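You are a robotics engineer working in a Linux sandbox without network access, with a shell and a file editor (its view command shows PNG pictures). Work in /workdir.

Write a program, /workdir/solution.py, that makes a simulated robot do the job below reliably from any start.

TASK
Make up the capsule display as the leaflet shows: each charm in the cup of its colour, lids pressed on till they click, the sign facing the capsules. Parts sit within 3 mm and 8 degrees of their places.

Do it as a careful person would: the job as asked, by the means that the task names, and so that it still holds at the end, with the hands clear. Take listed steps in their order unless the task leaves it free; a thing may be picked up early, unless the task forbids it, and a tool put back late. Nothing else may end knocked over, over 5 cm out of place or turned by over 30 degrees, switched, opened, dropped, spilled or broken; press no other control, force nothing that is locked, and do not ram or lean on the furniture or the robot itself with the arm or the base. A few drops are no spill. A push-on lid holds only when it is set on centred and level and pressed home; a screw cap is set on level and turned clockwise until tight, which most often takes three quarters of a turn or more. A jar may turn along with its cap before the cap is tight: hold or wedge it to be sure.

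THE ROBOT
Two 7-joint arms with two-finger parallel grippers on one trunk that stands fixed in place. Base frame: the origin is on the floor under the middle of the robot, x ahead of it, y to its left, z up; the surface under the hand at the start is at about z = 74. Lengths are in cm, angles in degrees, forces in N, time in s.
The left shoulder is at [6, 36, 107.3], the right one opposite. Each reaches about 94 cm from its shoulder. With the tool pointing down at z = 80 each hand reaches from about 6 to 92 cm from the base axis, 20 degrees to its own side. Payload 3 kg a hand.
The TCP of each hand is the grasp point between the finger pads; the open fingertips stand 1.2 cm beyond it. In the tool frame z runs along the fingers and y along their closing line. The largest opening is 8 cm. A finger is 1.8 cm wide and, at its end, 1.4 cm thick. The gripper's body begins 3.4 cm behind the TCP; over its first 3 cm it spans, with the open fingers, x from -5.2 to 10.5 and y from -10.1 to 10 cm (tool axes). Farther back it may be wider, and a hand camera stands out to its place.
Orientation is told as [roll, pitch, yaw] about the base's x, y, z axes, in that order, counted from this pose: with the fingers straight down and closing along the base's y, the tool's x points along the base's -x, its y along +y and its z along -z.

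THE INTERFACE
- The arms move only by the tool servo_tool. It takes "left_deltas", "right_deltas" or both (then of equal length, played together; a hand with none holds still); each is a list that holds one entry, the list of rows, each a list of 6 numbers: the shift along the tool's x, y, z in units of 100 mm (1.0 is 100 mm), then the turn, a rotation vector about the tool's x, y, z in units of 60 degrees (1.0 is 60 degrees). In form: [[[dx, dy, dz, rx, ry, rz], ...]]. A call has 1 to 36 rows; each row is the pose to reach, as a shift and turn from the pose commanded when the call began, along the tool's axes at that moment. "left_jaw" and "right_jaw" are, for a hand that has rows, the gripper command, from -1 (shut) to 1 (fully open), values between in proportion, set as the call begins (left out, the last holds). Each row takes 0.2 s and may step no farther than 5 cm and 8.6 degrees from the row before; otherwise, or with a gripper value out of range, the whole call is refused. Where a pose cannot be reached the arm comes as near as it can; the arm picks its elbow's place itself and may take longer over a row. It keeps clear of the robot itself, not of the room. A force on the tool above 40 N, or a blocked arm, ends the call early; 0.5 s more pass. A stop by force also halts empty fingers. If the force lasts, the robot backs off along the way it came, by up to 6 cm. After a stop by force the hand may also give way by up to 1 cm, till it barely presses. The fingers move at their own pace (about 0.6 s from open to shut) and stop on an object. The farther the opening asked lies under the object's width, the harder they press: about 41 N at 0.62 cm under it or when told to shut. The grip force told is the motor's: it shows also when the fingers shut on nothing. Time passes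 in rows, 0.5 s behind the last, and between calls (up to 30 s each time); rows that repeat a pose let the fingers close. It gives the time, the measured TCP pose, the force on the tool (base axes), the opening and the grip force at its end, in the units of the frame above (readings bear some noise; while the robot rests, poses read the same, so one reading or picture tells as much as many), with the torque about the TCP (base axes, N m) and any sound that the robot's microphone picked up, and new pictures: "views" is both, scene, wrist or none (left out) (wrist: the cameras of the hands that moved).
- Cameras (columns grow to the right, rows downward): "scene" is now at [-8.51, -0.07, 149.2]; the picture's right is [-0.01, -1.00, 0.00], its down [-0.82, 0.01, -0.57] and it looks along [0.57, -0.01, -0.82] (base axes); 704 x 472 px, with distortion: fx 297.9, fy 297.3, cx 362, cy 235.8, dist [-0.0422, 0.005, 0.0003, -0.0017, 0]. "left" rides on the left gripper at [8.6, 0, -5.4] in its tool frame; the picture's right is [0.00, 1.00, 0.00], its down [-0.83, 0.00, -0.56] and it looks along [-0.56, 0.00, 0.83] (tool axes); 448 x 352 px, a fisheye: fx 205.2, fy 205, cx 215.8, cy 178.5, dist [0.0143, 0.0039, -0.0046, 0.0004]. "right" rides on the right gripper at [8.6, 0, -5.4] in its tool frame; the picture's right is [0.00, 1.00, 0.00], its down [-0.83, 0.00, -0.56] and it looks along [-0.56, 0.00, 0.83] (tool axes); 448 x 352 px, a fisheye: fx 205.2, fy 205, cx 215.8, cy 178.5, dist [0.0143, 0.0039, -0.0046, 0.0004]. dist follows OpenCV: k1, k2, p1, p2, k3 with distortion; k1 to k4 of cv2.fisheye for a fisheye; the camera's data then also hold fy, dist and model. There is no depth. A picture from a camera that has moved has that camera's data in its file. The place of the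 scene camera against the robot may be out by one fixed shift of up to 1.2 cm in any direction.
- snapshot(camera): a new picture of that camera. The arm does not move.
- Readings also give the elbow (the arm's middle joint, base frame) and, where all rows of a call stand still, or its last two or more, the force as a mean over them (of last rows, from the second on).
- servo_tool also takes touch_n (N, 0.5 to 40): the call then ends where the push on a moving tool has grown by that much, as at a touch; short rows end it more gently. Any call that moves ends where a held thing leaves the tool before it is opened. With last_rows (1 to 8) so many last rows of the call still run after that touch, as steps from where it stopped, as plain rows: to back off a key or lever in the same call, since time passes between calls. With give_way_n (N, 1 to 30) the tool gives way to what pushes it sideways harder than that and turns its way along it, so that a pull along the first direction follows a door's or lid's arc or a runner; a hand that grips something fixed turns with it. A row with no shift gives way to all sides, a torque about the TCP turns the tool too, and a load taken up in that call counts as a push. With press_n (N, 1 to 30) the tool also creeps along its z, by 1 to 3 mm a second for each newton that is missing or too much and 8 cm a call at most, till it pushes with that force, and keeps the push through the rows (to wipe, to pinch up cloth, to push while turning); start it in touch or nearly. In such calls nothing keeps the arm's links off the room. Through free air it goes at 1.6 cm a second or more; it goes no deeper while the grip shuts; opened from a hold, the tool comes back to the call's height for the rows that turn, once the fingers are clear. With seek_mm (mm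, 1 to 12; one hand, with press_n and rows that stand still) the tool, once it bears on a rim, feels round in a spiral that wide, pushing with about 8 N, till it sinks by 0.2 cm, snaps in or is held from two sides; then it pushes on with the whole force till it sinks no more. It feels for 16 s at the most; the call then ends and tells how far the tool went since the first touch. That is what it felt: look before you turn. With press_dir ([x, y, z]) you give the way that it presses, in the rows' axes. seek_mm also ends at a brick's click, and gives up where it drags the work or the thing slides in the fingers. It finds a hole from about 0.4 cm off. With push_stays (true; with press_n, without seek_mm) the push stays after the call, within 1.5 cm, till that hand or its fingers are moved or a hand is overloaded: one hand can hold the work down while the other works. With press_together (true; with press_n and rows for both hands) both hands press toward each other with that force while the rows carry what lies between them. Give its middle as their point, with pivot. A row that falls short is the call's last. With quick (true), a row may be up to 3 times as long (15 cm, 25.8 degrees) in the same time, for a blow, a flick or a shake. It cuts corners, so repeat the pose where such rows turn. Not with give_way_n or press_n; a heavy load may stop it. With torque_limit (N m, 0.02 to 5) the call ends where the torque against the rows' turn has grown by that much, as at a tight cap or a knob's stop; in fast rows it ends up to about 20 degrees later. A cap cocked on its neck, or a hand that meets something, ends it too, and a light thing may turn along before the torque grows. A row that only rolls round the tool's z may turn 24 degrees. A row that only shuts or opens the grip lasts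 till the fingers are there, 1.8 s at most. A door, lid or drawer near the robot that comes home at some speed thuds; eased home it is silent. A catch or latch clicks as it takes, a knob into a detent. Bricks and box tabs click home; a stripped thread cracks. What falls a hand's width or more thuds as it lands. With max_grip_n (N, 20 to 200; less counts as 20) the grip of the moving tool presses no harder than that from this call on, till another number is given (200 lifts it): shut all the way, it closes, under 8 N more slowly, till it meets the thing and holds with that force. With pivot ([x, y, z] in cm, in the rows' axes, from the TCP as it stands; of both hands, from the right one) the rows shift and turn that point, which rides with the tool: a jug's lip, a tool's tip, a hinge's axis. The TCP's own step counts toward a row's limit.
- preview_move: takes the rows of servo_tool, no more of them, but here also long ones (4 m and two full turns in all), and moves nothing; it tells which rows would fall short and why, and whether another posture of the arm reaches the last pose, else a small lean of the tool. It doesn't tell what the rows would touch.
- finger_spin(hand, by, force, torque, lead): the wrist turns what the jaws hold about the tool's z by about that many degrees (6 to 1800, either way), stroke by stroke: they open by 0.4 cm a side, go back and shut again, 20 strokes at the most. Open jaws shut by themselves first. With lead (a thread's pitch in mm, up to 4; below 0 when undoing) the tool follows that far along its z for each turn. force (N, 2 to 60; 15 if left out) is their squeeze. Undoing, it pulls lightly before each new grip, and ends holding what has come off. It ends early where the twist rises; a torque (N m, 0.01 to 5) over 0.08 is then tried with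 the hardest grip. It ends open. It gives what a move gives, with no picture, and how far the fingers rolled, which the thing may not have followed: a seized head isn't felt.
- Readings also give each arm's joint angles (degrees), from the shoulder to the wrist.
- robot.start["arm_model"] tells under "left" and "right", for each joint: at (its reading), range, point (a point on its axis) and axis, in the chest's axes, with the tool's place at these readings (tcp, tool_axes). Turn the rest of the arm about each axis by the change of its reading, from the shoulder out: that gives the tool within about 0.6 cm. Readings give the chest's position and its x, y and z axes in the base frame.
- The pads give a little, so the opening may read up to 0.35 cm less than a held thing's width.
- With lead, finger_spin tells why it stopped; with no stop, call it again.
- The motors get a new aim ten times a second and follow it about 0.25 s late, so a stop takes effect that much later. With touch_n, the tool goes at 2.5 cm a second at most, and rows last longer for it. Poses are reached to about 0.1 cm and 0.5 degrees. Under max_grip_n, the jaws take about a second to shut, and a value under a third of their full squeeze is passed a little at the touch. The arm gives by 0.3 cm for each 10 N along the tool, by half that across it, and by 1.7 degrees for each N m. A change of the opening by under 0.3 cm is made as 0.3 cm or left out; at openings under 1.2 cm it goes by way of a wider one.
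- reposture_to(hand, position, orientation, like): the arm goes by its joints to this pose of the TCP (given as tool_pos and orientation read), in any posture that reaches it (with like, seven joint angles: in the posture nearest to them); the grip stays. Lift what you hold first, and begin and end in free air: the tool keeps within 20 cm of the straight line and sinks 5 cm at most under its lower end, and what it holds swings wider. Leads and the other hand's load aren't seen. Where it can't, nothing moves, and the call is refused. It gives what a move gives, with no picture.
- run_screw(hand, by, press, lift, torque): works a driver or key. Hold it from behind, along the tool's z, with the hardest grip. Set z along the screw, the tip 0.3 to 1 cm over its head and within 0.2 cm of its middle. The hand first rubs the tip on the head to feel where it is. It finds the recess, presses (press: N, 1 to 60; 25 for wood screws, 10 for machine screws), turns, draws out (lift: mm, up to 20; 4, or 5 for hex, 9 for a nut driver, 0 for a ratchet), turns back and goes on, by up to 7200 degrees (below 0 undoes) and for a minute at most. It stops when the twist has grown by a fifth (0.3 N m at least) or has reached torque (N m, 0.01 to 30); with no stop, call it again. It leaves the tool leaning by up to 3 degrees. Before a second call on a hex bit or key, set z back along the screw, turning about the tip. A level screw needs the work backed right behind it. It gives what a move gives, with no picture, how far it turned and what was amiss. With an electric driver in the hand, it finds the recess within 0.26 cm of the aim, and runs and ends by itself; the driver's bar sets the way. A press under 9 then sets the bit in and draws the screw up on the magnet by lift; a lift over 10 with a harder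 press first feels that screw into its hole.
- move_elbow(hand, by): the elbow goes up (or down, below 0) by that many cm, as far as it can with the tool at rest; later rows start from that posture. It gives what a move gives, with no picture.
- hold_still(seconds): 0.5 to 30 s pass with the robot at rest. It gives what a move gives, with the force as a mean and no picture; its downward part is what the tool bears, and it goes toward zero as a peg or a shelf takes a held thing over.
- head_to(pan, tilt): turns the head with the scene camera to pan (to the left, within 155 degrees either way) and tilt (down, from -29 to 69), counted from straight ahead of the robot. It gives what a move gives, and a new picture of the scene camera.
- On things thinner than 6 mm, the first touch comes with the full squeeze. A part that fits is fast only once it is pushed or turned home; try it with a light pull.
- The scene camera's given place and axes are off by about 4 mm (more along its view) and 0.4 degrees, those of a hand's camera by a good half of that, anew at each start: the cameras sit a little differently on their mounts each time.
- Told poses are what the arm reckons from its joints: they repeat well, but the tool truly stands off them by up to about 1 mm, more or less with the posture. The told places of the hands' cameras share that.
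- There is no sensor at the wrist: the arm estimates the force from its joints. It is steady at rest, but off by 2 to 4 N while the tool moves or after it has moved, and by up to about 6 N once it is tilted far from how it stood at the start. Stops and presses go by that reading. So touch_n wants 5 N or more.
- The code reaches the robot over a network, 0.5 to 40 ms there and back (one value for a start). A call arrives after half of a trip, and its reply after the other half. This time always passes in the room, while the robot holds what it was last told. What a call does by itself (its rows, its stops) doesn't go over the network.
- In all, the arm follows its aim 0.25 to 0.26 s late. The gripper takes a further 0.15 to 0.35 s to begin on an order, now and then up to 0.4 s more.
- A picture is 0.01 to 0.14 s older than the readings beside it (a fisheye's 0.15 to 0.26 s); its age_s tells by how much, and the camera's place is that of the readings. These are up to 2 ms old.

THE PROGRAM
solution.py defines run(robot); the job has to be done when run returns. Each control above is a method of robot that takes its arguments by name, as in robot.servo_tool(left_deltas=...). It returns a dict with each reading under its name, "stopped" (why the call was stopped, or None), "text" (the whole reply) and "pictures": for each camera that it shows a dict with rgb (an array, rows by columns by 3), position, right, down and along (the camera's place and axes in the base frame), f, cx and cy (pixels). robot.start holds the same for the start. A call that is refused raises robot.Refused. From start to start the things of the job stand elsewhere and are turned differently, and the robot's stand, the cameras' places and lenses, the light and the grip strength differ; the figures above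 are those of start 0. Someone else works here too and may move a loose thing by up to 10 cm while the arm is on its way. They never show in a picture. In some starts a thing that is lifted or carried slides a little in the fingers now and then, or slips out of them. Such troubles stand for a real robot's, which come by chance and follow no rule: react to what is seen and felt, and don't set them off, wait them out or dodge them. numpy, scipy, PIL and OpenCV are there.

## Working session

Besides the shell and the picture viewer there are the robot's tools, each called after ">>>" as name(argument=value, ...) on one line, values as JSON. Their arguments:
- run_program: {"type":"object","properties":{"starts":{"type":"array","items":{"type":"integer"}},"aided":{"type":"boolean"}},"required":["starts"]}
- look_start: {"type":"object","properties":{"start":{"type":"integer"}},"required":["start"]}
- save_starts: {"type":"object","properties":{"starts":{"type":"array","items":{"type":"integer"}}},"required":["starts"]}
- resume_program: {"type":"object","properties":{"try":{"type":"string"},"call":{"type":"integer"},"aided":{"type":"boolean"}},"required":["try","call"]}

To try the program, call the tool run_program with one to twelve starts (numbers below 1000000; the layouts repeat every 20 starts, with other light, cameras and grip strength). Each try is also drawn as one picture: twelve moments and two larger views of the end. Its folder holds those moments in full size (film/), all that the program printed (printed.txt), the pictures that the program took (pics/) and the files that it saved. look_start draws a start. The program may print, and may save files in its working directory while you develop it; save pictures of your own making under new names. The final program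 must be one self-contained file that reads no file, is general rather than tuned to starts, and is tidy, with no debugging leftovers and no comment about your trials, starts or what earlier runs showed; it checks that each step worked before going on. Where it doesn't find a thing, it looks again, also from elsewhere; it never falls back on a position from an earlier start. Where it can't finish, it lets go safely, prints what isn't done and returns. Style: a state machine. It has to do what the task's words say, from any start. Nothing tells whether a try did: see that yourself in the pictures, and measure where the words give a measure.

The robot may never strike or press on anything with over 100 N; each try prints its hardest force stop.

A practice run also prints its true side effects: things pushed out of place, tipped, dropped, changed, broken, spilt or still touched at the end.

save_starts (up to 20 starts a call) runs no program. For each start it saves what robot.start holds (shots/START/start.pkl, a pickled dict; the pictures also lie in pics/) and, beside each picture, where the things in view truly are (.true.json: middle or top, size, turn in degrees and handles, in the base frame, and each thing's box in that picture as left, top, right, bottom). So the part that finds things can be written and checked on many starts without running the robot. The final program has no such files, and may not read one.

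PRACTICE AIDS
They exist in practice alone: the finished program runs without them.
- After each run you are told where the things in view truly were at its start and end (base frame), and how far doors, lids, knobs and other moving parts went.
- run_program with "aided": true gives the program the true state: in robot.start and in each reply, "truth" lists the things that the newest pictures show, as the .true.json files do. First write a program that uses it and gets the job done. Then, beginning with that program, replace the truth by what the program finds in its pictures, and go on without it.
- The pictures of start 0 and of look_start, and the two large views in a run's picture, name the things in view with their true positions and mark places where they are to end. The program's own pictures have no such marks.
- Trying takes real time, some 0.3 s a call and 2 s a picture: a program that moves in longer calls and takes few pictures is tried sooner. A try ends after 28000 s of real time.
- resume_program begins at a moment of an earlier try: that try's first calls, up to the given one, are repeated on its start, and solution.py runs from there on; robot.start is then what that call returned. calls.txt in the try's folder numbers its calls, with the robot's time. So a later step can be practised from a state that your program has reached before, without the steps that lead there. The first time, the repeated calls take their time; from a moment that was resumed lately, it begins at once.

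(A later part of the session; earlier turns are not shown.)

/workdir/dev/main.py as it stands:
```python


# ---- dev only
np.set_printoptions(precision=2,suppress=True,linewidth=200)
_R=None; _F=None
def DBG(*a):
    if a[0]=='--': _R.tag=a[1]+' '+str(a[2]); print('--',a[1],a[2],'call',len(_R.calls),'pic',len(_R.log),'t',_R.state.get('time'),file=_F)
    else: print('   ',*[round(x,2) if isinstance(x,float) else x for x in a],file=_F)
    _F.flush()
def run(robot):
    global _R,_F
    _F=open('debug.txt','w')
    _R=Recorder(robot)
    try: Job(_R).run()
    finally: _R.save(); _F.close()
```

>>> run_program(starts=[1,2], aided=true)

```text
start 1: the program crashed; ended at 140 s after 54 calls; force stops 0; side effects: none; picture: runs/013_start1/film.png
truly, at the start (base frame, cm): capsule display block middle [48.4, 5.6, 75.2], turned -91.0 degrees; capsule cup middle [36.8, -5.8, 75.3], turned 152.0 degrees; heart charm middle [29.7, -2.0, 74.6], turned 28.0 degrees; capsule cup middle [55.5, 24.4, 75.3], turned 69.0 degrees; star charm middle [36.7, 4.4, 74.6], turned 123.0 degrees; capsule cup middle [38.0, 27.3, 75.3], turned -179.0 degrees; dice charm middle [32.0, -17.4, 74.8], turned -58.0 degrees; capsule cup middle [60.5, 33.5, 75.3], turned 122.0 degrees; bear charm middle [53.6, 36.3, 74.6], turned 177.0 degrees; capsule sign middle [49.8, -22.9, 78.8], turned -74.0 degrees; capsule lid middle [39.1, -15.4, 75.3], turned -92.0 degrees; capsule lid middle [59.3, -11.7, 75.3], turned -105.0 degrees; capsule lid middle [29.2, -24.9, 75.3], turned 171.0 degrees; capsule lid middle [40.5, -25.9, 75.3], turned 87.0 degrees; bead loop middle [89.9, 29.5, 104.1], turned -86.0 degrees; sign rest middle [49.8, -22.9, 75.1], turned -74.0 degrees
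truly, at the end (base frame, cm): 
Traceback (most recent call last):
  File "solution.py", line 1637, in run
    try: Job(_R).run()
         ~~~~~~~~~~~^^
  File "solution.py", line 1139, in run
    state = state()
  File "solution.py", line 1292, in locate
    if not examine(view, self.part, bench):
           ~~~~~~~^^^^^^^^^^^^^^^^^^^^^^^^
  File "solution.py", line 1645, in examine
    t=min([t for t in _R.truth if w in t['name']],key=lambda t:np.linalg.norm(t['centre'][:2]-part.xy))
ValueError: min() iterable argument is empty

start 2: the program ran to its end; ended at 588 s after 253 calls; force stops 0; side effects: none; picture: runs/013_start2/film.png
truly, at the start (base frame, cm): capsule display block middle [55.2, 9.9, 75.2], turned 92.0 degrees; capsule cup middle [32.6, 42.1, 75.3], turned 158.0 degrees; heart charm middle [38.4, 19.8, 74.6], turned 26.0 degrees; capsule cup middle [39.8, 12.9, 75.3], turned 67.0 degrees; star charm middle [55.9, 29.3, 74.6], turned -173.0 degrees; capsule cup middle [31.3, 19.6, 75.3], turned 106.0 degrees; dice charm middle [38.2, 5.2, 74.8], turned 172.0 degrees; capsule cup middle [42.0, 34.7, 75.3], turned -91.0 degrees; bear charm middle [36.8, 28.7, 74.6], turned 13.0 degrees; capsule sign middle [57.8, -11.5, 78.8], turned -60.0 degrees; capsule lid middle [41.6, -17.9, 75.3], turned -59.0 degrees; capsule lid middle [37.2, -26.4, 75.3], turned 108.0 degrees; capsule lid middle [40.2, -0.7, 75.3], turned -60.0 degrees; capsule lid middle [34.2, -10.1, 75.3], turned 177.0 degrees; cracked bead middle [56.1, 46.6, 75.6], turned -95.0 degrees; sign rest middle [57.8, -11.5, 75.1], turned -60.0 degrees
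truly, at the end (base frame, cm): capsule display block middle [55.2, 9.9, 75.2], turned 92.0 degrees; capsule cup middle [32.6, 42.1, 75.3], turned 158.0 degrees; heart charm middle [38.4, 19.8, 74.6], turned 26.0 degrees; capsule cup middle [42.9, -0.2, 75.3], turned -75.0 degrees; star charm middle [55.9, 29.3, 74.6], turned -173.0 degrees; capsule cup middle [31.3, 19.6, 75.3], turned 106.0 degrees; dice charm middle [38.1, 8.8, 74.8], turned -99.0 degrees; capsule cup middle [42.0, 34.7, 75.3], turned -91.0 degrees; bear charm middle [31.9, 1.2, 74.6], turned 44.0 degrees; capsule sign middle [57.8, -11.5, 78.8], turned -60.0 degrees; capsule lid middle [41.6, -17.9, 75.3], turned -59.0 degrees; capsule lid middle [37.2, -26.4, 75.3], turned 108.0 degrees; capsule lid middle [49.8, -26.2, 75.3], turned -1.0 degrees; capsule lid middle [34.2, -10.1, 75.3], turned 177.0 degrees; screw-on key ring middle [44.9, 46.5, 77.0], turned -90.0 degrees; star bead middle [45.0, 51.2, 75.4], turned -90.0 degrees
Not done: pink cup, yellow cup, blue cup, green cup, pink charm, yellow charm, blue charm, green charm, pink lid, yellow lid, blue lid, green lid, teal sign
```

```bash
cd /workdir && ls && ls src dev runs && wc -l src/*.py && cat build.sh
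```

```text
build.sh
dev
pics
runs
shots
solution.py
src
start0
survey.py
survey.txt
v
dev:
base.py
cam.py
ds.py
e1.py
e2.py
e3.py
e4.py
e5.py
e_drop.py
e_flip.py
e_only.py
e_sign.py
main.py
mont.py
mounts.pkl
rec.py
sub.py
t_aim.py
t_in.py
t_lid.py
t_sg.py
t_slip.py
t_spot.py

runs:
002_start1
003_start0
004_start0
005_start0
006_start8
007_start25
008_start18
008_start36
008_start43
008_start51
008_start64
008_start9
009_start1
009_start2
009_start9
010_start12
010_start17
010_start9
011_start1
011_start13
011_start2
011_start5
012_start1
012_start13
012_start2
012_start5
013_start1
013_start2

src:
a_head.py
b_geom.py
c_view.py
d1_plan.py
d2_fit.py
d3_shapes.py
e_room.py
f_arm.py
g_bench.py
h_grips.py
i_job.py
   55 src/a_head.py
   48 src/b_geom.py
  105 src/c_view.py
  182 src/d1_plan.py
  136 src/d2_fit.py
   50 src/d3_shapes.py
   82 src/e_room.py
  154 src/f_arm.py
  144 src/g_bench.py
  158 src/h_grips.py
  478 src/i_job.py
 1592 total
#!/bin/bash
cd /workdir
if [ "$1" = final ]; then cat src/*.py dev/final_tail.py | grep -v '#DBG' > solution.py; else cat src/*.py dev/rec.py dev/main.py $@ > solution.py; fi
python -c "import ast;ast.parse(open('solution.py').read())" && python -m pyflakes solution.py 2>/dev/null | head; wc -l solution.py
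```

```bash
cd /workdir && cat runs/013_start2/debug.txt | head -120; echo ------; cat runs/013_start1/debug.txt | head -80; cat dev/e_flip.py
```

```text
-- survey None call 0 pic 0 t 0.0
-- calibrate None call 3 pic 1 t 7.5
    calib [(array([55.25,  9.94, 74.  ,  0.  ,  0.  , 92.06]), 0.9993421052631579), (array([ 55.25,   9.94,  74.  ,   0.  ,   0.  , 272.05]), 0.4888157894736842)] [ 0.02 -0.03 -0.11 -0.12 -0.03 -0.04]
    calib [(array([55.19,  9.94, 74.  ,  0.  ,  0.  , 92.05]), 1.0), (array([ 55.2 ,   9.94,  74.  ,   0.  ,   0.  , 272.05]), 0.48586456278763973)] [ 0.01 -0.29 -0.13 -0.14  0.1  -0.15]
-- choose None call 21 pic 9 t 56.0
-- locate ('lid', 'pink') call 23 pic 9 t 66.0
    TRUE {'name': 'capsule lid', 'centre': [40.2, -0.7, 75.3], 'size': [4.8, 4.8, 2.6], 'yaw': -60.0, 'tilt': 0, 'foot_top_z': [74.0, 76.6]}
-- plan ('lid', 'pink') call 25 pic 10 t 71.3
    move inverted left Grip(yaw=330, xy=(0, 0), height=2.6, width=4.7, force=20.0, penalty=0.0, pitch=0.0, play=1.5) -30.0 2.0 -30.0 2.0 [42.5 -3.5 74.   0.   0.   0. ]
-- approach ('lid', 'pink') call 25 pic 10 t 71.3
    TRUE {'name': 'capsule lid', 'centre': [40.2, -0.7, 75.3], 'size': [4.8, 4.8, 2.6], 'yaw': -60.0, 'tilt': 0, 'foot_top_z': [74.0, 76.6]}
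    bare [-0.06 -0.09]
-- take ('lid', 'pink') call 30 pic 12 t 85.2
    gripped [ 0.01 -0.02 -0.01] 4.27 17.3
-- hand_over ('lid', 'pink') call 35 pic 13 t 92.3
    taken True [-0.08 -2.47  0.02] 4.3 4.09 [1.5, 4.1, 1.6]
-- carry ('lid', 'pink') call 48 pic 15 t 129.7
    carried 76.15 4.41 4.44
-- set_down ('lid', 'pink') call 49 pic 15 t 132.8
    set down True [0.06 0.   0.89]
    SETBACK 1 locate
-- choose ('lid', 'pink') call 52 pic 15 t 137.1
-- locate ('lid', 'pink') call 52 pic 15 t 137.1
    TRUE {'name': 'capsule lid', 'centre': [42.6, -3.5, 75.3], 'size': [4.8, 4.8, 2.6], 'yaw': 0.0, 'tilt': 180, 'foot_top_z': [74.0, 76.6]}
-- plan ('lid', 'pink') call 54 pic 16 t 139.5
    move inverted left Grip(yaw=0, xy=(0, 0), height=2.6, width=4.7, force=20.0, penalty=0.0, pitch=0.0, play=1.5) 0.0 2.0 0.0 2.0 [ 50. -26.  74.   0.   0.   0.]
-- approach ('lid', 'pink') call 54 pic 16 t 139.5
    TRUE {'name': 'capsule lid', 'centre': [42.6, -3.5, 75.3], 'size': [4.8, 4.8, 2.6], 'yaw': 0.0, 'tilt': 180, 'foot_top_z': [74.0, 76.6]}
    bare [-0.04 -0.09]
-- take ('lid', 'pink') call 59 pic 18 t 152.7
    gripped [0.   0.1  0.01] 4.48 17.9
-- hand_over ('lid', 'pink') call 64 pic 19 t 160.1
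    taken True [ 0.04 -2.47 -0.12] 4.13 4.3 [2.2, 4.1, 1.3]
-- carry ('lid', 'pink') call 77 pic 21 t 197.6
    carried 76.15 4.23 4.23
-- set_down ('lid', 'pink') call 78 pic 21 t 202.7
    set down True [ 0.02 -0.11  1.08]
    SETBACK 2 locate
-- choose ('lid', 'pink') call 81 pic 21 t 207.0
-- locate ('lid', 'pink') call 81 pic 21 t 207.0
    TRUE {'name': 'capsule lid', 'centre': [49.8, -26.2, 75.3], 'size': [4.8, 4.8, 2.6], 'yaw': -1.0, 'tilt': 0, 'foot_top_z': [74.0, 76.6]}
-- plan ('lid', 'pink') call 83 pic 22 t 209.4
-- choose ('lid', 'pink') call 85 pic 23 t 211.4
-- locate ('charm', 'green') call 85 pic 23 t 211.4
    TRUE {'name': 'bear charm', 'centre': [36.8, 28.7, 74.6], 'size': [2.0, 2.1, 1.3], 'yaw': 13.0, 'tilt': 0, 'foot_top_z': [74.0, 75.3]}
-- plan ('charm', 'green') call 88 pic 24 t 218.8
    move inverted left Grip(yaw=0, xy=(0, 0), height=1.9, width=2.4, force=20.0, penalty=0.0, pitch=0.0, play=1.5) 16.51 2.0 16.51 2.0 [32.   -0.5  74.    0.    0.   16.51]
-- approach ('charm', 'green') call 88 pic 24 t 218.8
    TRUE {'name': 'bear charm', 'centre': [36.8, 28.7, 74.6], 'size': [2.0, 2.1, 1.3], 'yaw': 13.0, 'tilt': 0, 'foot_top_z': [74.0, 75.3]}
    bare [-0.84 -1.5 ]
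-- take ('charm', 'green') call 92 pic 26 t 223.7
    gripped [0.11 0.01 0.03] 1.99 18.7
-- hand_over ('charm', 'green') call 97 pic 27 t 231.9
    taken False [ 0.   -2.54 -0.04] 1.99 1.99 [-1.5, 3.7, 1.5]
-- carry ('charm', 'green') call 111 pic 29 t 273.5
    carried 76.6 1.99 1.99
-- set_down ('charm', 'green') call 112 pic 29 t 277.1
    set down False [ 0.04 -0.08  0.02]
    SETBACK 1 locate
-- choose ('charm', 'green') call 115 pic 29 t 281.6
-- locate ('charm', 'green') call 115 pic 29 t 281.6
    TRUE {'name': 'bear charm', 'centre': [32.0, -0.6, 74.6], 'size': [2.0, 2.1, 1.3], 'yaw': 16.0, 'tilt': 180, 'foot_top_z': [74.0, 75.3]}
-- plan ('charm', 'green') call 118 pic 30 t 292.2
    move tipped left Grip(yaw=90, xy=(0, 0), height=1.75, width=2.4, force=20.0, penalty=0.0, pitch=-20.0, play=1.5) -72.48 2.0 -42.48 1.97 [ 32.     1.    74.     0.     0.   227.52]
-- approach ('charm', 'green') call 118 pic 30 t 292.2
    TRUE {'name': 'bear charm', 'centre': [32.0, -0.6, 74.6], 'size': [2.0, 2.1, 1.3], 'yaw': 16.0, 'tilt': 180, 'foot_top_z': [74.0, 75.3]}
    bare [-0.68 -1.21]
-- take ('charm', 'green') call 122 pic 32 t 299.3
    gripped [ 0.01 -0.01  0.03] 1.93 18.0
-- carry ('charm', 'green') call 127 pic 33 t 308.1
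    carried 76.45 1.93 1.93
-- set_down ('charm', 'green') call 128 pic 33 t 310.5
    set down False [-0.01  0.   -0.06]
    SETBACK 2 locate
-- choose ('charm', 'green') call 133 pic 33 t 319.1
-- locate ('charm', 'green') call 134 pic 33 t 324.4
    TRUE {'name': 'bear charm', 'centre': [31.5, 1.3, 75.1], 'size': [2.0, 2.1, 1.3], 'yaw': 46.0, 'tilt': 90, 'foot_top_z': [74.0, 76.1]}
    blob (array([31.62,  1.38]), 2.1213200092315674, 1.4142134189605713, 45.0)
-- plan ('charm', 'green') call 136 pic 34 t 329.7
    move tipped left Grip(yaw=270, xy=(0, 0), height=1.75, width=2.4, force=20.0, penalty=0.0, pitch=-20.0, play=1.5) -45.0 2.0 -45.0 2.0 [32.  1. 74.  0.  0. 45.]
-- approach ('charm', 'green') call 136 pic 34 t 329.7
    TRUE {'name': 'bear charm', 'centre': [31.5, 1.3, 75.1], 'size': [2.0, 2.1, 1.3], 'yaw': 46.0, 'tilt': 90, 'foot_top_z': [74.0, 76.1]}
    blob (array([31.69,  1.29]), 1.9445436000823975, 1.4142135381698608, 45.0)
    bare [-0.66 -1.26]
-- take ('charm', 'green') call 140 pic 36 t 335.5
    gripped [-0.04 -0.06  0.03] 1.89 17.8
-- carry ('charm', 'green') call 145 pic 37 t 344.6
    carried 76.45 1.89 1.89
-- set_down ('charm', 'green') call 146 pic 37 t 346.3
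    set down False [ 0.01  0.   -0.08]
    SETBACK 3 locate
-- choose ('charm', 'green') call 151 pic 37 t 354.7
-- locate ('charm', 'green') call 153 pic 37 t 361.7
    TRUE {'name': 'bear charm', 'centre': [31.9, 1.2, 74.6], 'size': [2.0, 2.1, 1.3], 'yaw': 44.0, 'tilt': 0, 'foot_top_z': [74.0, 75.3]}
-- plan ('charm', 'green') call 155 pic 38 t 366.9
-- choose ('charm', 'green') call 157 pic 39 t 369.1
-- locate ('charm', 'blue') call 158 pic 39 t 374.5
    TRUE {'name': 'dice charm', 'centre': [38.2, 5.2, 74.8], 'size': [1.7, 1.7, 1.7], 'yaw': 172.0, 'tilt': 0, 'foot_top_z': [74.0, 75.7]}
-- plan ('charm', 'blue') call 160 pic 40 t 379.5
    move tipped right Grip(yaw=270, xy=(0, 0), height=1.75, width=2.4, force=20.0, penalty=0.0, pitch=-20.0, play=1.5) 82.23 0.97 -7.77 1.87 [39.5   4.   74.    0.    0.   82.23]
-- approach ('charm', 'blue') call 160 pic 40 t 379.5
    TRUE {'name': 'dice charm', 'centre': [38.2, 5.2, 74.8], 'size': [1.7, 1.7, 1.7], 'yaw': 172.0, 'tilt': 0, 'foot_top_z': [74.0, 75.7]}
    bare [-0.83  0.43]
-- take ('charm', 'blue') call 165 pic 42 t 393.3
    gripped [ 0.09 -0.14  0.03] 1.65 18.4
-- carry ('charm', 'blue') call 170 pic 43 t 402.4
    carried 76.45 1.65 1.65
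-- set_down ('charm', 'blue') call 171 pic 43 t 406.6
    set down False [0.02 0.01 0.01]
    SETBACK 1 locate
-- choose ('charm', 'blue') call 176 pic 43 t 414.7
-- locate ('charm', 'blue') call 178 pic 43 t 422.7
    TRUE {'name': 'dice charm', 'centre': [38.7, 4.0, 74.8], 'size': [1.7, 1.7, 1.7], 'yaw': 82.0, 'tilt': 90, 'foot_top_z': [74.0, 75.7]}
-- plan ('charm', 'blue') call 180 pic 44 t 427.6
    move tipped left Grip(yaw=90, xy=(0, 0), height=1.75, width=2.4, force=20.0, penalty=0.0, pitch=-20.0, play=1.5) -98.65 1.75 -98.65 2.0 [ 38.     8.5   74.     0.     0.   531.35]
-- approach ('charm', 'blue') call 180 pic 44 t 427.6
    TRUE {'name': 'dice charm', 'centre': [38.7, 4.0, 74.8], 'size': [1.7, 1.7, 1.7], 'yaw': 82.0, 'tilt': 90, 'foot_top_z': [74.0, 75.7]}
    bare [-0.95  0.48]
-- take ('charm', 'blue') call 184 pic 46 t 435.1
    gripped [0.01 0.02 0.01] 1.65 18.2
------
-- survey None call 0 pic 0 t 0.0
-- calibrate None call 3 pic 1 t 7.9
    calib [(array([48.44,  5.5 , 74.  ,  0.  ,  0.  , 88.96]), 0.4554521276595745), (array([ 48.44,   5.5 ,  74.  ,   0.  ,   0.  , 268.95]), 0.9973386560212908)] [-0.13  0.13  0.32 -0.56 -0.04 -0.25]
    calib [(array([ 48.5 ,   5.53,  74.  ,   0.  ,   0.  , 269.01]), 0.9993438320209974), (array([ 48.5 ,   5.53,  74.  ,   0.  ,   0.  , 449.  ]), 0.4625984251968504)] [ 0.12  0.12 -0.21 -0.31  0.04  0.11]
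-- choose None call 21 pic 9 t 56.7
-- locate ('cup', 'pink') call 23 pic 9 t 67.0
    TRUE {'name': 'capsule cup', 'centre': [36.8, -5.8, 75.3], 'size': [4.7, 4.7, 2.7], 'yaw': 152.0, 'tilt': 0, 'foot_top_z': [74.0, 76.7]}
    blob (array([37. , -5.8]), 5.249999523162842, 5.0, 90.0)
-- plan ('cup', 'pink') call 25 pic 10 t 72.6
    move inverted left Grip(yaw=270, xy=(0, 0), height=2.2, width=4.7, force=20.0, penalty=0.0, pitch=0.0, play=1.5) 0.0 2.0 0.0 2.0 [35.  14.5 74.   0.   0.  90. ]
-- approach ('cup', 'pink') call 25 pic 10 t 72.6
    TRUE {'name': 'capsule cup', 'centre': [36.8, -5.8, 75.3], 'size': [4.7, 4.7, 2.7], 'yaw': 152.0, 'tilt': 0, 'foot_top_z': [74.0, 76.7]}
    blob (array([37.  , -5.77]), 5.0, 5.0, 90.0)
    bare [1.1  0.48]
-- take ('cup', 'pink') call 29 pic 12 t 77.2
    gripped [-0.02  0.01  0.04] 4.63 16.5
-- hand_over ('cup', 'pink') call 34 pic 13 t 84.4
    taken False [ 0.04 -2.51  0.  ] 4.58 4.63 [0.1, -4.9, -1.6]
-- carry ('cup', 'pink') call 47 pic 15 t 120.9
    carried 77.4 4.58 4.58
-- set_down ('cup', 'pink') call 48 pic 15 t 125.5
    set down True [0.   0.01 0.22]
    SETBACK 1 locate
-- choose ('cup', 'pink') call 51 pic 15 t 129.8
-- locate ('cup', 'pink') call 52 pic 15 t 136.2


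# ---- experiment: turn parts over and back, with the truth for how they lie
NAMES={'pink':'heart','yellow':'star','blue':'dice','green':'bear'}
def examine(view,part,bench):
    w=NAMES[part.colour] if part.kind=='charm' else 'capsule '+part.kind
    t=min([t for t in _R.truth if w in t['name']],key=lambda t:np.linalg.norm(t['centre'][:2]-part.xy))
    DBG('TRUE',t)
    if np.linalg.norm(t['centre'][:2]-part.xy)>4: return False
    part.xy=np.array(t['centre'][:2]); part.doubt=0.0; part.lie=LIE[0]
    plan=Plan(view,TABLE_Z+1.1)
    if part.kind=='charm' and t['tilt'] in (0,180) or part.colour=='blue': part.yaw=measure_charm(view,part.colour,part.xy,74)[0][5]
    elif part.kind!='lid':
        b=min(plan.blobs(plan.having(part.colour,0.24),1.0),key=lambda b:np.linalg.norm(plan.xy[b].mean(0)-part.xy)); part.yaw=plan.box(b)[3]; DBG('blob',plan.box(b))
    return True
LIE=['inverted']
class Job(Job):
    todo=None
    def choose(self):
        if self.todo is None:
            self.todo=list(TODO[round(self.robot.start['left_tool_pos'][0])%2])
        if not self.todo: return self.finish
        step,LIE[0]=self.todo.pop(0)
        if step!=self.step: self.last_seen=None
        self.step=step
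        if self.arm and self.arm.twisted: self.use(None)
        return self.locate
    def plan(self):
        if LIE[0]=='look':
            self.look_down(self.part.xy,TABLE_Z+6.5,floor=TABLE_Z+6.5); return self.choose
        return super().plan()
    def set_down(self):
        super().set_down(); return self.choose
C,L,B,D,H,Y=('cup','pink'),('lid','pink'),('charm','green'),('charm','blue'),('charm','pink'),('cup','yellow')
TODO=[[(C,'inverted'),(C,'inverted'),(C,'tipped'),(C,'tipped'),(C,'look'),(L,'inverted'),(L,'inverted'),(L,'look'),(H,'tipped'),(H,'tipped'),(H,'look')],
      [(L,'inverted'),(L,'inverted'),(L,'look'),(B,'inverted'),(B,'tipped'),(B,'tipped'),(B,'look'),(D,'tipped'),(D,'tipped'),(D,'look'),(Y,'inverted'),(Y,'tipped'),(Y,'look')]]
```

```bash
cd /workdir && cat src/a_head.py src/b_geom.py src/c_view.py src/d1_plan.py
```

```text
"""Make up the capsule display as its leaflet shows: cups, charms, lids, sign.

Lengths are in cm and angles in degrees, in the robot's base frame unless said otherwise.
"""
import copy
import math
from collections import Counter
from dataclasses import dataclass, replace
from functools import cached_property

import cv2
import numpy as np
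from scipy import ndimage, sparse
from scipy.optimize import least_squares
from scipy.sparse.csgraph import dijkstra
from scipy.spatial.transform import Rotation

# ---------------------------------------------------------------------------- the kit
TABLE_Z = 74.0
COLOURS = ("pink", "yellow", "blue", "green")   # the leaflet's order, along the block's x

# The block's x runs along the row of wells, its y from the wells to the sign's slot.
BLOCK_HALF, BLOCK_H = (14.2, 5.6), 2.5
BLOCK_Z = TABLE_Z + BLOCK_H
WELL_R, WELL_PITCH, WELL_Y, WELL_Z = 2.43, 6.8, -1.8, TABLE_Z + 1.4
SLOT_HALF, SLOT_Y, SLOT_Z = (5.11, 0.185), 3.8, WELL_Z

CUP_R, CUP_H = 2.35, 2.7
LID_R, LID_H = 2.4, 2.6
SEAT_Z = {"cup": WELL_Z, "charm": WELL_Z + 0.38, "lid": WELL_Z + 2.15}
SIGN_HALF, SIGN_H = (5.0, 0.15), 8.5
REST_HALF, REST_H, REST_SEAT = (4.0, 2.5), 2.2, 0.6
LEAFLET_WIDTH, LEAFLET_DEPTH, LEAFLET_H, LEAFLET_RISE = 42.0, 19.5, 26.5, 2.0
TRAY_H = 5.0
KIT_RADIUS = 56.0              # things farther from the block belong to other work
WORK_AREA = ((15.0, -62.0), (95.0, 72.0))

# ---------------------------------------------------------------------------- the robot
HANDS = ("left", "right")
TOOL_DOWN = np.diag([-1.0, 1.0, -1.0])
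TIP = 1.2                      # the fingertips beyond the TCP
REACH = (23.0, 78.0)           # level distance from a shoulder that a hand pointing down works at
CRAMPED = 33.0                 # nearer to the shoulder than this the elbow has to swing out
HOME, HOME_JOINTS = (38.0, 53.0, 104.0), [-28.0, -32.0, 0.0, 154.0, 0.0, 58.0, -28.0]
FINGER = ((1.25, 0.0, 1.4), (-0.6, 0.0, 1.5), (-2.2, 1.2, 2.7), (-3.6, 1.0, 2.8))   # z, inner and outer y
FIELD = 0.45                   # cosine of the widest angle that a lens shows
BODY_SIGHT = np.array([0.38, 0.0, 1.0])   # a hand camera sees past its gripper's body on this side of a plane
LILAC = np.array([0.04, 0.14])
MOUNT_SPREAD = np.array([0.3, 0.3, 0.3, 0.3, 0.3, 0.3])
ROOM = 2.0                     # more room than this round a hand is of no use
CRUISE_Z = 85.6                # an empty hand at this height clears every loose thing
LOOK_AHEAD = 7.6               # with the TCP this far past a thing, the hand's camera looks straight down on it
NUDGE = (0.18, 5.0)            # a charm that lies farther off its place is put right
MEETING = np.array([42.0, 0.0, 93.0])   # where one hand passes a part to the other
CLEAR = 0.7                    # a moving hand and its load stay this far above things


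# ---------------------------------------------------------------------------- geometry
def wrap(angle):
    return (angle + 180.0) % 360.0 - 180.0


def unit(vectors):
    return vectors / (np.linalg.norm(vectors, axis=-1, keepdims=True) + 1e-12)


def heading(angle):
    a = np.radians(angle)
    return np.stack([np.cos(a), np.sin(a)], -1)


def turned(xy, angle):
    """Plane points turned about the origin."""
    xy = np.asarray(xy, float)
    c, s = np.cos(np.radians(angle)), np.sin(np.radians(angle))
    return np.stack([c * xy[..., 0] - s * xy[..., 1], s * xy[..., 0] + c * xy[..., 1]], -1)


def raised(xy, z):
    """Plane points given a height."""
    xy = np.asarray(xy, float)
    return np.concatenate([xy, np.broadcast_to(np.asarray(z, float)[..., None], xy.shape[:-1] + (1,))], -1)


def spin(vector):
    return Rotation.from_rotvec(vector, degrees=True).as_matrix()


def tool_axes(yaw, pitch=0.0):
    """The axes of a hand that points down, turned by yaw and leant about its closing line."""
    return spin([0, 0, yaw]) @ spin([0, pitch, 0]) @ TOOL_DOWN


def circle(radius, count):
    return radius * heading(np.arange(count) * 360.0 / count)


def grid(xs, ys, z):
    return np.array([(x, y, z) for x in xs for y in ys], float)


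def disc(radius):
    return cv2.getStructuringElement(cv2.MORPH_ELLIPSE, (2 * round(radius) + 1,) * 2)


# ---------------------------------------------------------------------------- cameras
class View:
    """A picture together with the lens and the place of the camera that took it."""

    def __init__(self, picture, tool=None):
        self.rgb = picture["rgb"]
        self.soft = cv2.GaussianBlur(self.rgb.astype(np.float32), (0, 0), 0.7)
        self.size = np.array(self.rgb.shape[1::-1])
        self.focal = np.array([picture["f"], picture.get("fy", picture["f"])], float)
        self.centre = np.array([picture["cx"], picture["cy"]], float)
        self.dist = np.array(picture.get("dist", np.zeros(5)), float)
        self.fisheye = picture.get("model") == "fisheye"
        self.tool = tool
        told = np.column_stack([picture["right"], picture["down"], picture["along"]])
        self.told = np.array(picture["position"], float), Rotation.from_matrix(told).as_matrix()
        self.pos, self.axes = self.told
        self.hidden = np.zeros(self.size[::-1], bool)
        if tool is not None:
            pos, axes, width = tool
            joints = [[(x, side * (width / 2 + y), z) for z, *ys in FINGER[k:k + 2] for y in ys for x in (-1.0, 1.0)]
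                      for side in (1, -1) for k in range(len(FINGER) - 1)]
            self.hidden = self.without(pos + np.array(joints) @ axes.T).hidden

    def remount(self, error):
        """Apply the camera's mounting error: a shift and a turn in its own axes."""
        self.pos = self.told[0] + self.told[1] @ error[:3]
        self.axes = self.told[1] @ spin(error[3:])
        return self

    def project(self, points):
        q = (np.asarray(points, float) - self.pos) @ self.axes
        x, y, z, k = q[..., 0], q[..., 1], q[..., 2], self.dist
        if self.fisheye:
            r = np.hypot(x, y) + 1e-9
            t = np.arctan2(r, z)
            scale = t * np.polyval([k[3], k[2], k[1], k[0], 1], np.minimum(t, 1.6) ** 2) / r
            return np.stack([x * scale, y * scale], -1) * self.focal + self.centre
        x, y = x / np.maximum(z, 1e-3), y / np.maximum(z, 1e-3)
        r2 = np.minimum(x * x + y * y, 4.0)
        scale = np.polyval([k[4], k[1], k[0], 1], r2)
        return np.stack([x * scale + 2 * k[2] * x * y + k[3] * (r2 + 2 * x * x),
                         y * scale + k[2] * (r2 + 2 * y * y) + 2 * k[3] * x * y], -1) * self.focal + self.centre

    def rays(self, pixels):
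        m, k = (np.asarray(pixels, float) - self.centre) / self.focal, self.dist
        if self.fisheye:
            r = np.linalg.norm(m, axis=-1, keepdims=True) + 1e-9
            t = r
            for _ in range(5):
                t = r / np.polyval([k[3], k[2], k[1], k[0], 1], t * t)
            q = np.concatenate([m * np.sin(t) / r, np.cos(t)], -1)
        else:
            q = raised(cv2.undistortPoints(m.reshape(-1, 1, 2), np.eye(3), k).reshape(m.shape), 1.0)
            q /= np.linalg.norm(q, axis=-1, keepdims=True)
        return q @ self.axes.T

    def on_level(self, pixels, z):
        """Where the rays through these pixels meet the level plane at z."""
        rays = self.rays(pixels)
        reach = (z - self.pos[2]) / np.minimum(rays[..., 2:], -1e-3)
        return (self.pos + rays * reach)[..., :2]

    def shows(self, points):
        """Whether the points fall into the picture, clear of the camera's own hand."""
        points = np.asarray(points, float)
        pixels, rays = self.project(points), points - self.pos
        ahead = rays @ self.axes[:, 2] / np.linalg.norm(rays, axis=-1)
        shown = np.all((pixels >= 3) & (pixels <= self.size - 4), -1) & (ahead > FIELD)
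        cell = np.clip(np.rint(pixels).astype(int), 0, self.size - 1)
        shown &= ~self.hidden[cell[..., 1], cell[..., 0]]
        return shown if self.tool is None else shown & (rays @ self.tool[1] @ BODY_SIGHT > 0)

    def without(self, solids):
        """The same view with the convex solids, each given by points on it, masked out."""
        mask = np.zeros(self.size[::-1], np.uint8)
        for points in solids:
            pixels = np.clip(self.project(points), -2000, 2000)
            cv2.fillConvexPoly(mask, cv2.convexHull(pixels.reshape(-1, 2).astype(np.int32)), 1)
        view = copy.copy(self)
        view.hidden = self.hidden | (cv2.dilate(mask, disc(3)) > 0)
        return view

    @cached_property
    def tint(self):
        """Each pixel's colour against the table's, as logarithms of red and blue over green."""
        logs = np.log(self.soft + 15.0)
        tint = logs[..., ::2] - logs[..., 1:2]
        some = cv2.blur(tint, (5, 5))[::3, ::3][logs[::3, ::3, 1] > np.log(65.0)]
        some = some[(some[:, 0] > -0.08) & (some.sum(1) > 0.09) & (np.abs(some - LILAC).max(1) < 0.15)]
        table = np.median(some, 0) if len(some) > 200 else LILAC
        for _ in range(4):
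            near = some[np.linalg.norm(some - table, axis=1) < 0.04]
            table = near.mean(0) if len(near) > 200 else table
        return (tint - table).astype(np.float32)

    def mix(self, name):
        return cv2.transform(self.soft, np.array([MIXES[name]]))

    def sample(self, image, pixels):
        pixels = np.asarray(pixels, np.float32)
        flat = pixels.reshape(-1, pixels.shape[-2], 2)
        values = cv2.remap(image, flat, None, cv2.INTER_LINEAR, borderMode=cv2.BORDER_REPLICATE)
        return values.reshape(pixels.shape[:-1] + image.shape[2:])


# ---------------------------------------------------------------------------- finding things
HUES = {"pink": (-25, 70), "yellow": (-97, -45), "blue": (110, 172), "green": (-142, -99), "teal": (178, 212)}


def coloured(tint, colour, strength):
    low, high = HUES[colour]
    hue = np.degrees(np.arctan2(tint[..., 1], tint[..., 0]))
    return ((hue - low) % 360 <= high - low) & (np.linalg.norm(tint, axis=-1) > strength)


class Plan:
    """A picture laid flat on a level plane, so that sizes and places read in centimetres."""
    CELL, SLANT = 0.25, 2.2

    def __init__(self, view, z):
        self.view, self.z = view, z
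        span = self.SLANT * (view.pos[2] - z)
        self.corner, far = np.clip([view.pos[:2] - span, view.pos[:2] + span], *WORK_AREA)
        self.shape = tuple(np.maximum((far - self.corner) / self.CELL, 8).astype(int))
        self.xy = np.moveaxis(np.indices(self.shape), 0, -1) * self.CELL + self.corner
        points = raised(self.xy, z)
        pixels = view.project(points)
        self.slant = np.linalg.norm(self.xy - view.pos[:2], axis=-1) / (view.pos[2] - z)
        self.seen = view.shows(points) & (self.slant < self.SLANT)
        self.tint = view.sample(view.tint, pixels)
        self.light = view.sample(view.rgb, pixels).max(-1).astype(np.float32)
        self.lit = self.seen & (self.light > 35)
        soft = cv2.GaussianBlur(self.tint, (0, 0), 1.0)
        self.greyness = -soft.sum(-1)
        self.table = self.lit & (np.linalg.norm(soft, axis=-1) < 0.065)
        self.white = self.lit & (self.greyness > 0.08) & (np.linalg.norm(soft, axis=-1) < 0.33)

    def having(self, colour, strength):
        return self.lit & coloured(self.tint, colour, strength)

    def at(self, layer, xy):
        cell = np.rint((xy - self.corner) / self.CELL).astype(int)
        cell = np.clip(cell, 0, np.array(self.shape) - 1)
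        return layer[cell[..., 0], cell[..., 1]]

    def cast(self, corners):
        """The cells hidden behind the convex solid with these corners."""
        eye, mask = self.view.pos, np.zeros(self.shape, np.uint8)
        xy = eye[:2] + (corners[:, :2] - eye[:2]) * (eye[2] - self.z) / np.maximum(eye[2] - corners[:, 2:], 1.0)
        cv2.fillConvexPoly(mask, cv2.convexHull(np.rint((xy - self.corner) / self.CELL)[:, ::-1].astype(np.int32)), 1)
        return mask > 0

    def blobs(self, mask, least):
        """The connected patches of a mask that cover at least this area."""
        count, labels, stats, _ = cv2.connectedComponentsWithStats(mask.astype(np.uint8))
        return [labels == k for k in range(1, count) if stats[k, cv2.CC_STAT_AREA] * self.CELL ** 2 >= least]

    def area(self, blob):
        return blob.sum() * self.CELL ** 2

    def grown(self, blob, by):
        return cv2.dilate(blob.astype(np.uint8), disc(by / self.CELL)) > 0

    def opened(self, mask, by):
        return cv2.morphologyEx(mask.astype(np.uint8), cv2.MORPH_OPEN, disc(by / self.CELL)) > 0

    def on_table(self, blob):
        """The share of a patch's surroundings that is bare table."""
        around = self.grown(blob, 2.0) & ~self.grown(blob, 0.8) & self.seen
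        return self.table[around].mean() if around.any() else 0.0

    def whole(self, blob):
        return self.seen[self.grown(blob, 0.3)].all()

    def box(self, blob):
        """The middle, the long and the short side, and the yaw of the rectangle round a patch."""
        middle, sides, yaw = cv2.minAreaRect(self.xy[blob].astype(np.float32))
        return np.array(middle), max(sides), min(sides), yaw if sides[0] >= sides[1] else yaw + 90.0


def spot_block(view):
    """The block's rough place and the line it lies along."""
    plan = Plan(view, BLOCK_Z - 0.6)
    wood = ndimage.binary_fill_holes(plan.having("yellow", 0.36))
    for blob in plan.blobs(plan.opened(wood, 4.0), 220):
        middle, length, width, yaw = plan.box(blob)
        if 26.5 < length < 33 and 9.5 < width < 16:
            return middle, yaw
    return None


def spot_leaflets(view, block_xy):
    """The leaflets behind the block, by the straight lines where their white faces meet the table."""
    plan = Plan(view, TABLE_Z)
    white, table = (cv2.GaussianBlur(m.astype(np.float32), (0, 0), 1.5) for m in (plan.white, plan.table))
    places = block_xy + grid(np.arange(5, 30, 0.4), np.arange(-25, 75, 0.8), 0)[:, :2]
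    face, beside, yaws = np.linspace(-20, 20, 15), np.array([-24.0, -22.5, 22.5, 24.0]), np.arange(-106, -73, 2)

    def mean(layer, yaw, xs, y):
        return plan.at(layer, places[:, None] + turned(np.c_[xs, np.full(len(xs), y)], yaw)).mean(1)

    score = np.array([mean(white - table, yaw, face, 0.6) + mean(0.3 * table - white, yaw, face, -0.8)
                      + 0.3 * mean(table, yaw, beside, 0.6) for yaw in yaws])
    leaflets = []
    while score.max() > 0.55:
        k, n = np.unravel_index(score.argmax(), score.shape)
        leaflets.append(Prism(places[n] + turned((0, LEAFLET_DEPTH / 2), yaws[k]), TABLE_Z + LEAFLET_H, yaws[k],
                              (LEAFLET_WIDTH / 2 + 1.0, LEAFLET_DEPTH / 2), rise=LEAFLET_RISE))
        score[:, np.abs(places[:, 1] - places[n, 1]) < LEAFLET_WIDTH] = 0
    return leaflets


def spot_trays(view):
    """Pale trays of other work that stand on the table."""
    plan, trays = Plan(view, TABLE_Z + 0.9), []
    for blob in plan.blobs(plan.opened(plan.white, 0.5), 100):
        middle, length, width, yaw = plan.box(blob)
        if length < 26 and plan.on_table(ndimage.binary_fill_holes(blob)) > 0.3:
            trays.append(Prism(middle, TABLE_Z + TRAY_H, yaw, (length / 2 + 0.4, width / 2 + 0.4)))
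    return trays


def spot_sign(view, fixtures):
    """The sign's rough place and line: the upright card whose outline best covers a teal patch."""
    plan = Plan(view, TABLE_Z + 5.5)
    teal = plan.having("teal", 0.3) & ~covered(plan, [p for p in fixtures if p.rise])
    patches = [b & teal for b in plan.blobs(plan.grown(teal, 0.8), 15)]
    patches = [b for b in patches if plan.area(b) > 5 and plan.on_table(plan.grown(b, 0.8)) > 0.25]
    if not patches:
        return None
    patch = max(patches, key=plan.area)
    if view.tool is not None and not plan.whole(plan.grown(patch, 0.8)):
        return None
    face = np.zeros(plan.shape, np.uint8)
    cv2.fillConvexPoly(face, cv2.convexHull(np.argwhere(patch)[:, ::-1].astype(np.int32)), 1)
    best = 0.0, None
    for yaw in range(-180, 0, 4):
        xy = plan.xy[face > 0].mean(0)
        for _ in range(3):
            card = plan.cast(raised(xy + turned([(-5, 0), (5, 0)] * 2, yaw), TABLE_Z + np.repeat([1.6, 9.1], 2)))
            xy = xy + 0.9 * (plan.xy[face > 0].mean(0) - plan.xy[card].mean(0)) if card.any() else xy
        overlap = (card & (face > 0)).sum() / (card | (face > 0)).sum()
        if overlap > best[0]:
            best = overlap, Part("sign", "teal", xy, yaw)
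    return best[1] if best[0] > 0.55 else None


def spot_parts(plan, fixtures):
    """Rough places of the cups, charms and lids that lie on the table apart from the fixtures."""
    parts, free = [], plan.lit & ~covered(plan, fixtures)
    for colour in COLOURS:
        for blob in plan.blobs(plan.having(colour, 0.24) & free, 1.0):
            blob = ndimage.binary_fill_holes(blob)
            size = plan.area(blob) / (1 + 0.65 * plan.slant[blob].mean())
            if 1.0 < size < 34 and plan.box(blob)[2] > 1.0 and plan.on_table(blob) > 0.35 and plan.whole(blob):
                parts.append(Part("cup" if size > 9.5 else "charm", colour, plan.xy[blob].mean(0)))
    return parts + spot_lids(plan, free)


def spot_lids(plan, free):
    """Clear lids show as discs a little greyer and no darker than the table round them."""
    faint = free & (plan.greyness > 0.035) & (np.linalg.norm(plan.tint, axis=-1) < 0.3)
    cells = cv2.erode(faint.astype(np.uint8), disc(1.1 / plan.CELL)) > 0
    cells &= plan.grown(plan.table, 3.0)
    xy = plan.xy[cells][:, None]
    inside, ring = xy + np.vstack([circle(0.8, 6), circle(1.8, 12)]), xy + circle(3.4, 24)
    around = np.percentile(np.abs(plan.at(plan.greyness, ring)), 55, axis=1) if len(xy) else np.zeros(0)
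    within = np.sort(plan.at(plan.greyness, inside), 1)[:, :9].mean(1)
    light = np.median(plan.at(plan.light, inside), 1) / np.median(plan.at(plan.light, ring) + 1, 1)
    score = (within - around) * (around < 0.04) * (light > 0.8) * (light < 1.25) * plan.at(plan.seen, inside).all(1)
    lids = []
    while len(score) and score.max() > 0.038:
        best = xy[score.argmax(), 0]
        near = np.linalg.norm(xy[:, 0] - best, axis=1)
        good = (near < 2.0) & (score > 0.6 * score.max())
        place = xy[good, 0].mean(0)
        if plan.at(plan.table, place + circle(4.2, 24)).mean() > 0.3:
            lids.append(Part("lid", None, place))
        score[near < 4.2] = 0
    return lids


def covered(plan, prisms):
    """The cells of a plan where the picture shows one of these prisms instead."""
    return np.any([plan.cast(p.corners(0.4)) for p in prisms] + [np.zeros(plan.shape, bool)], 0)
```

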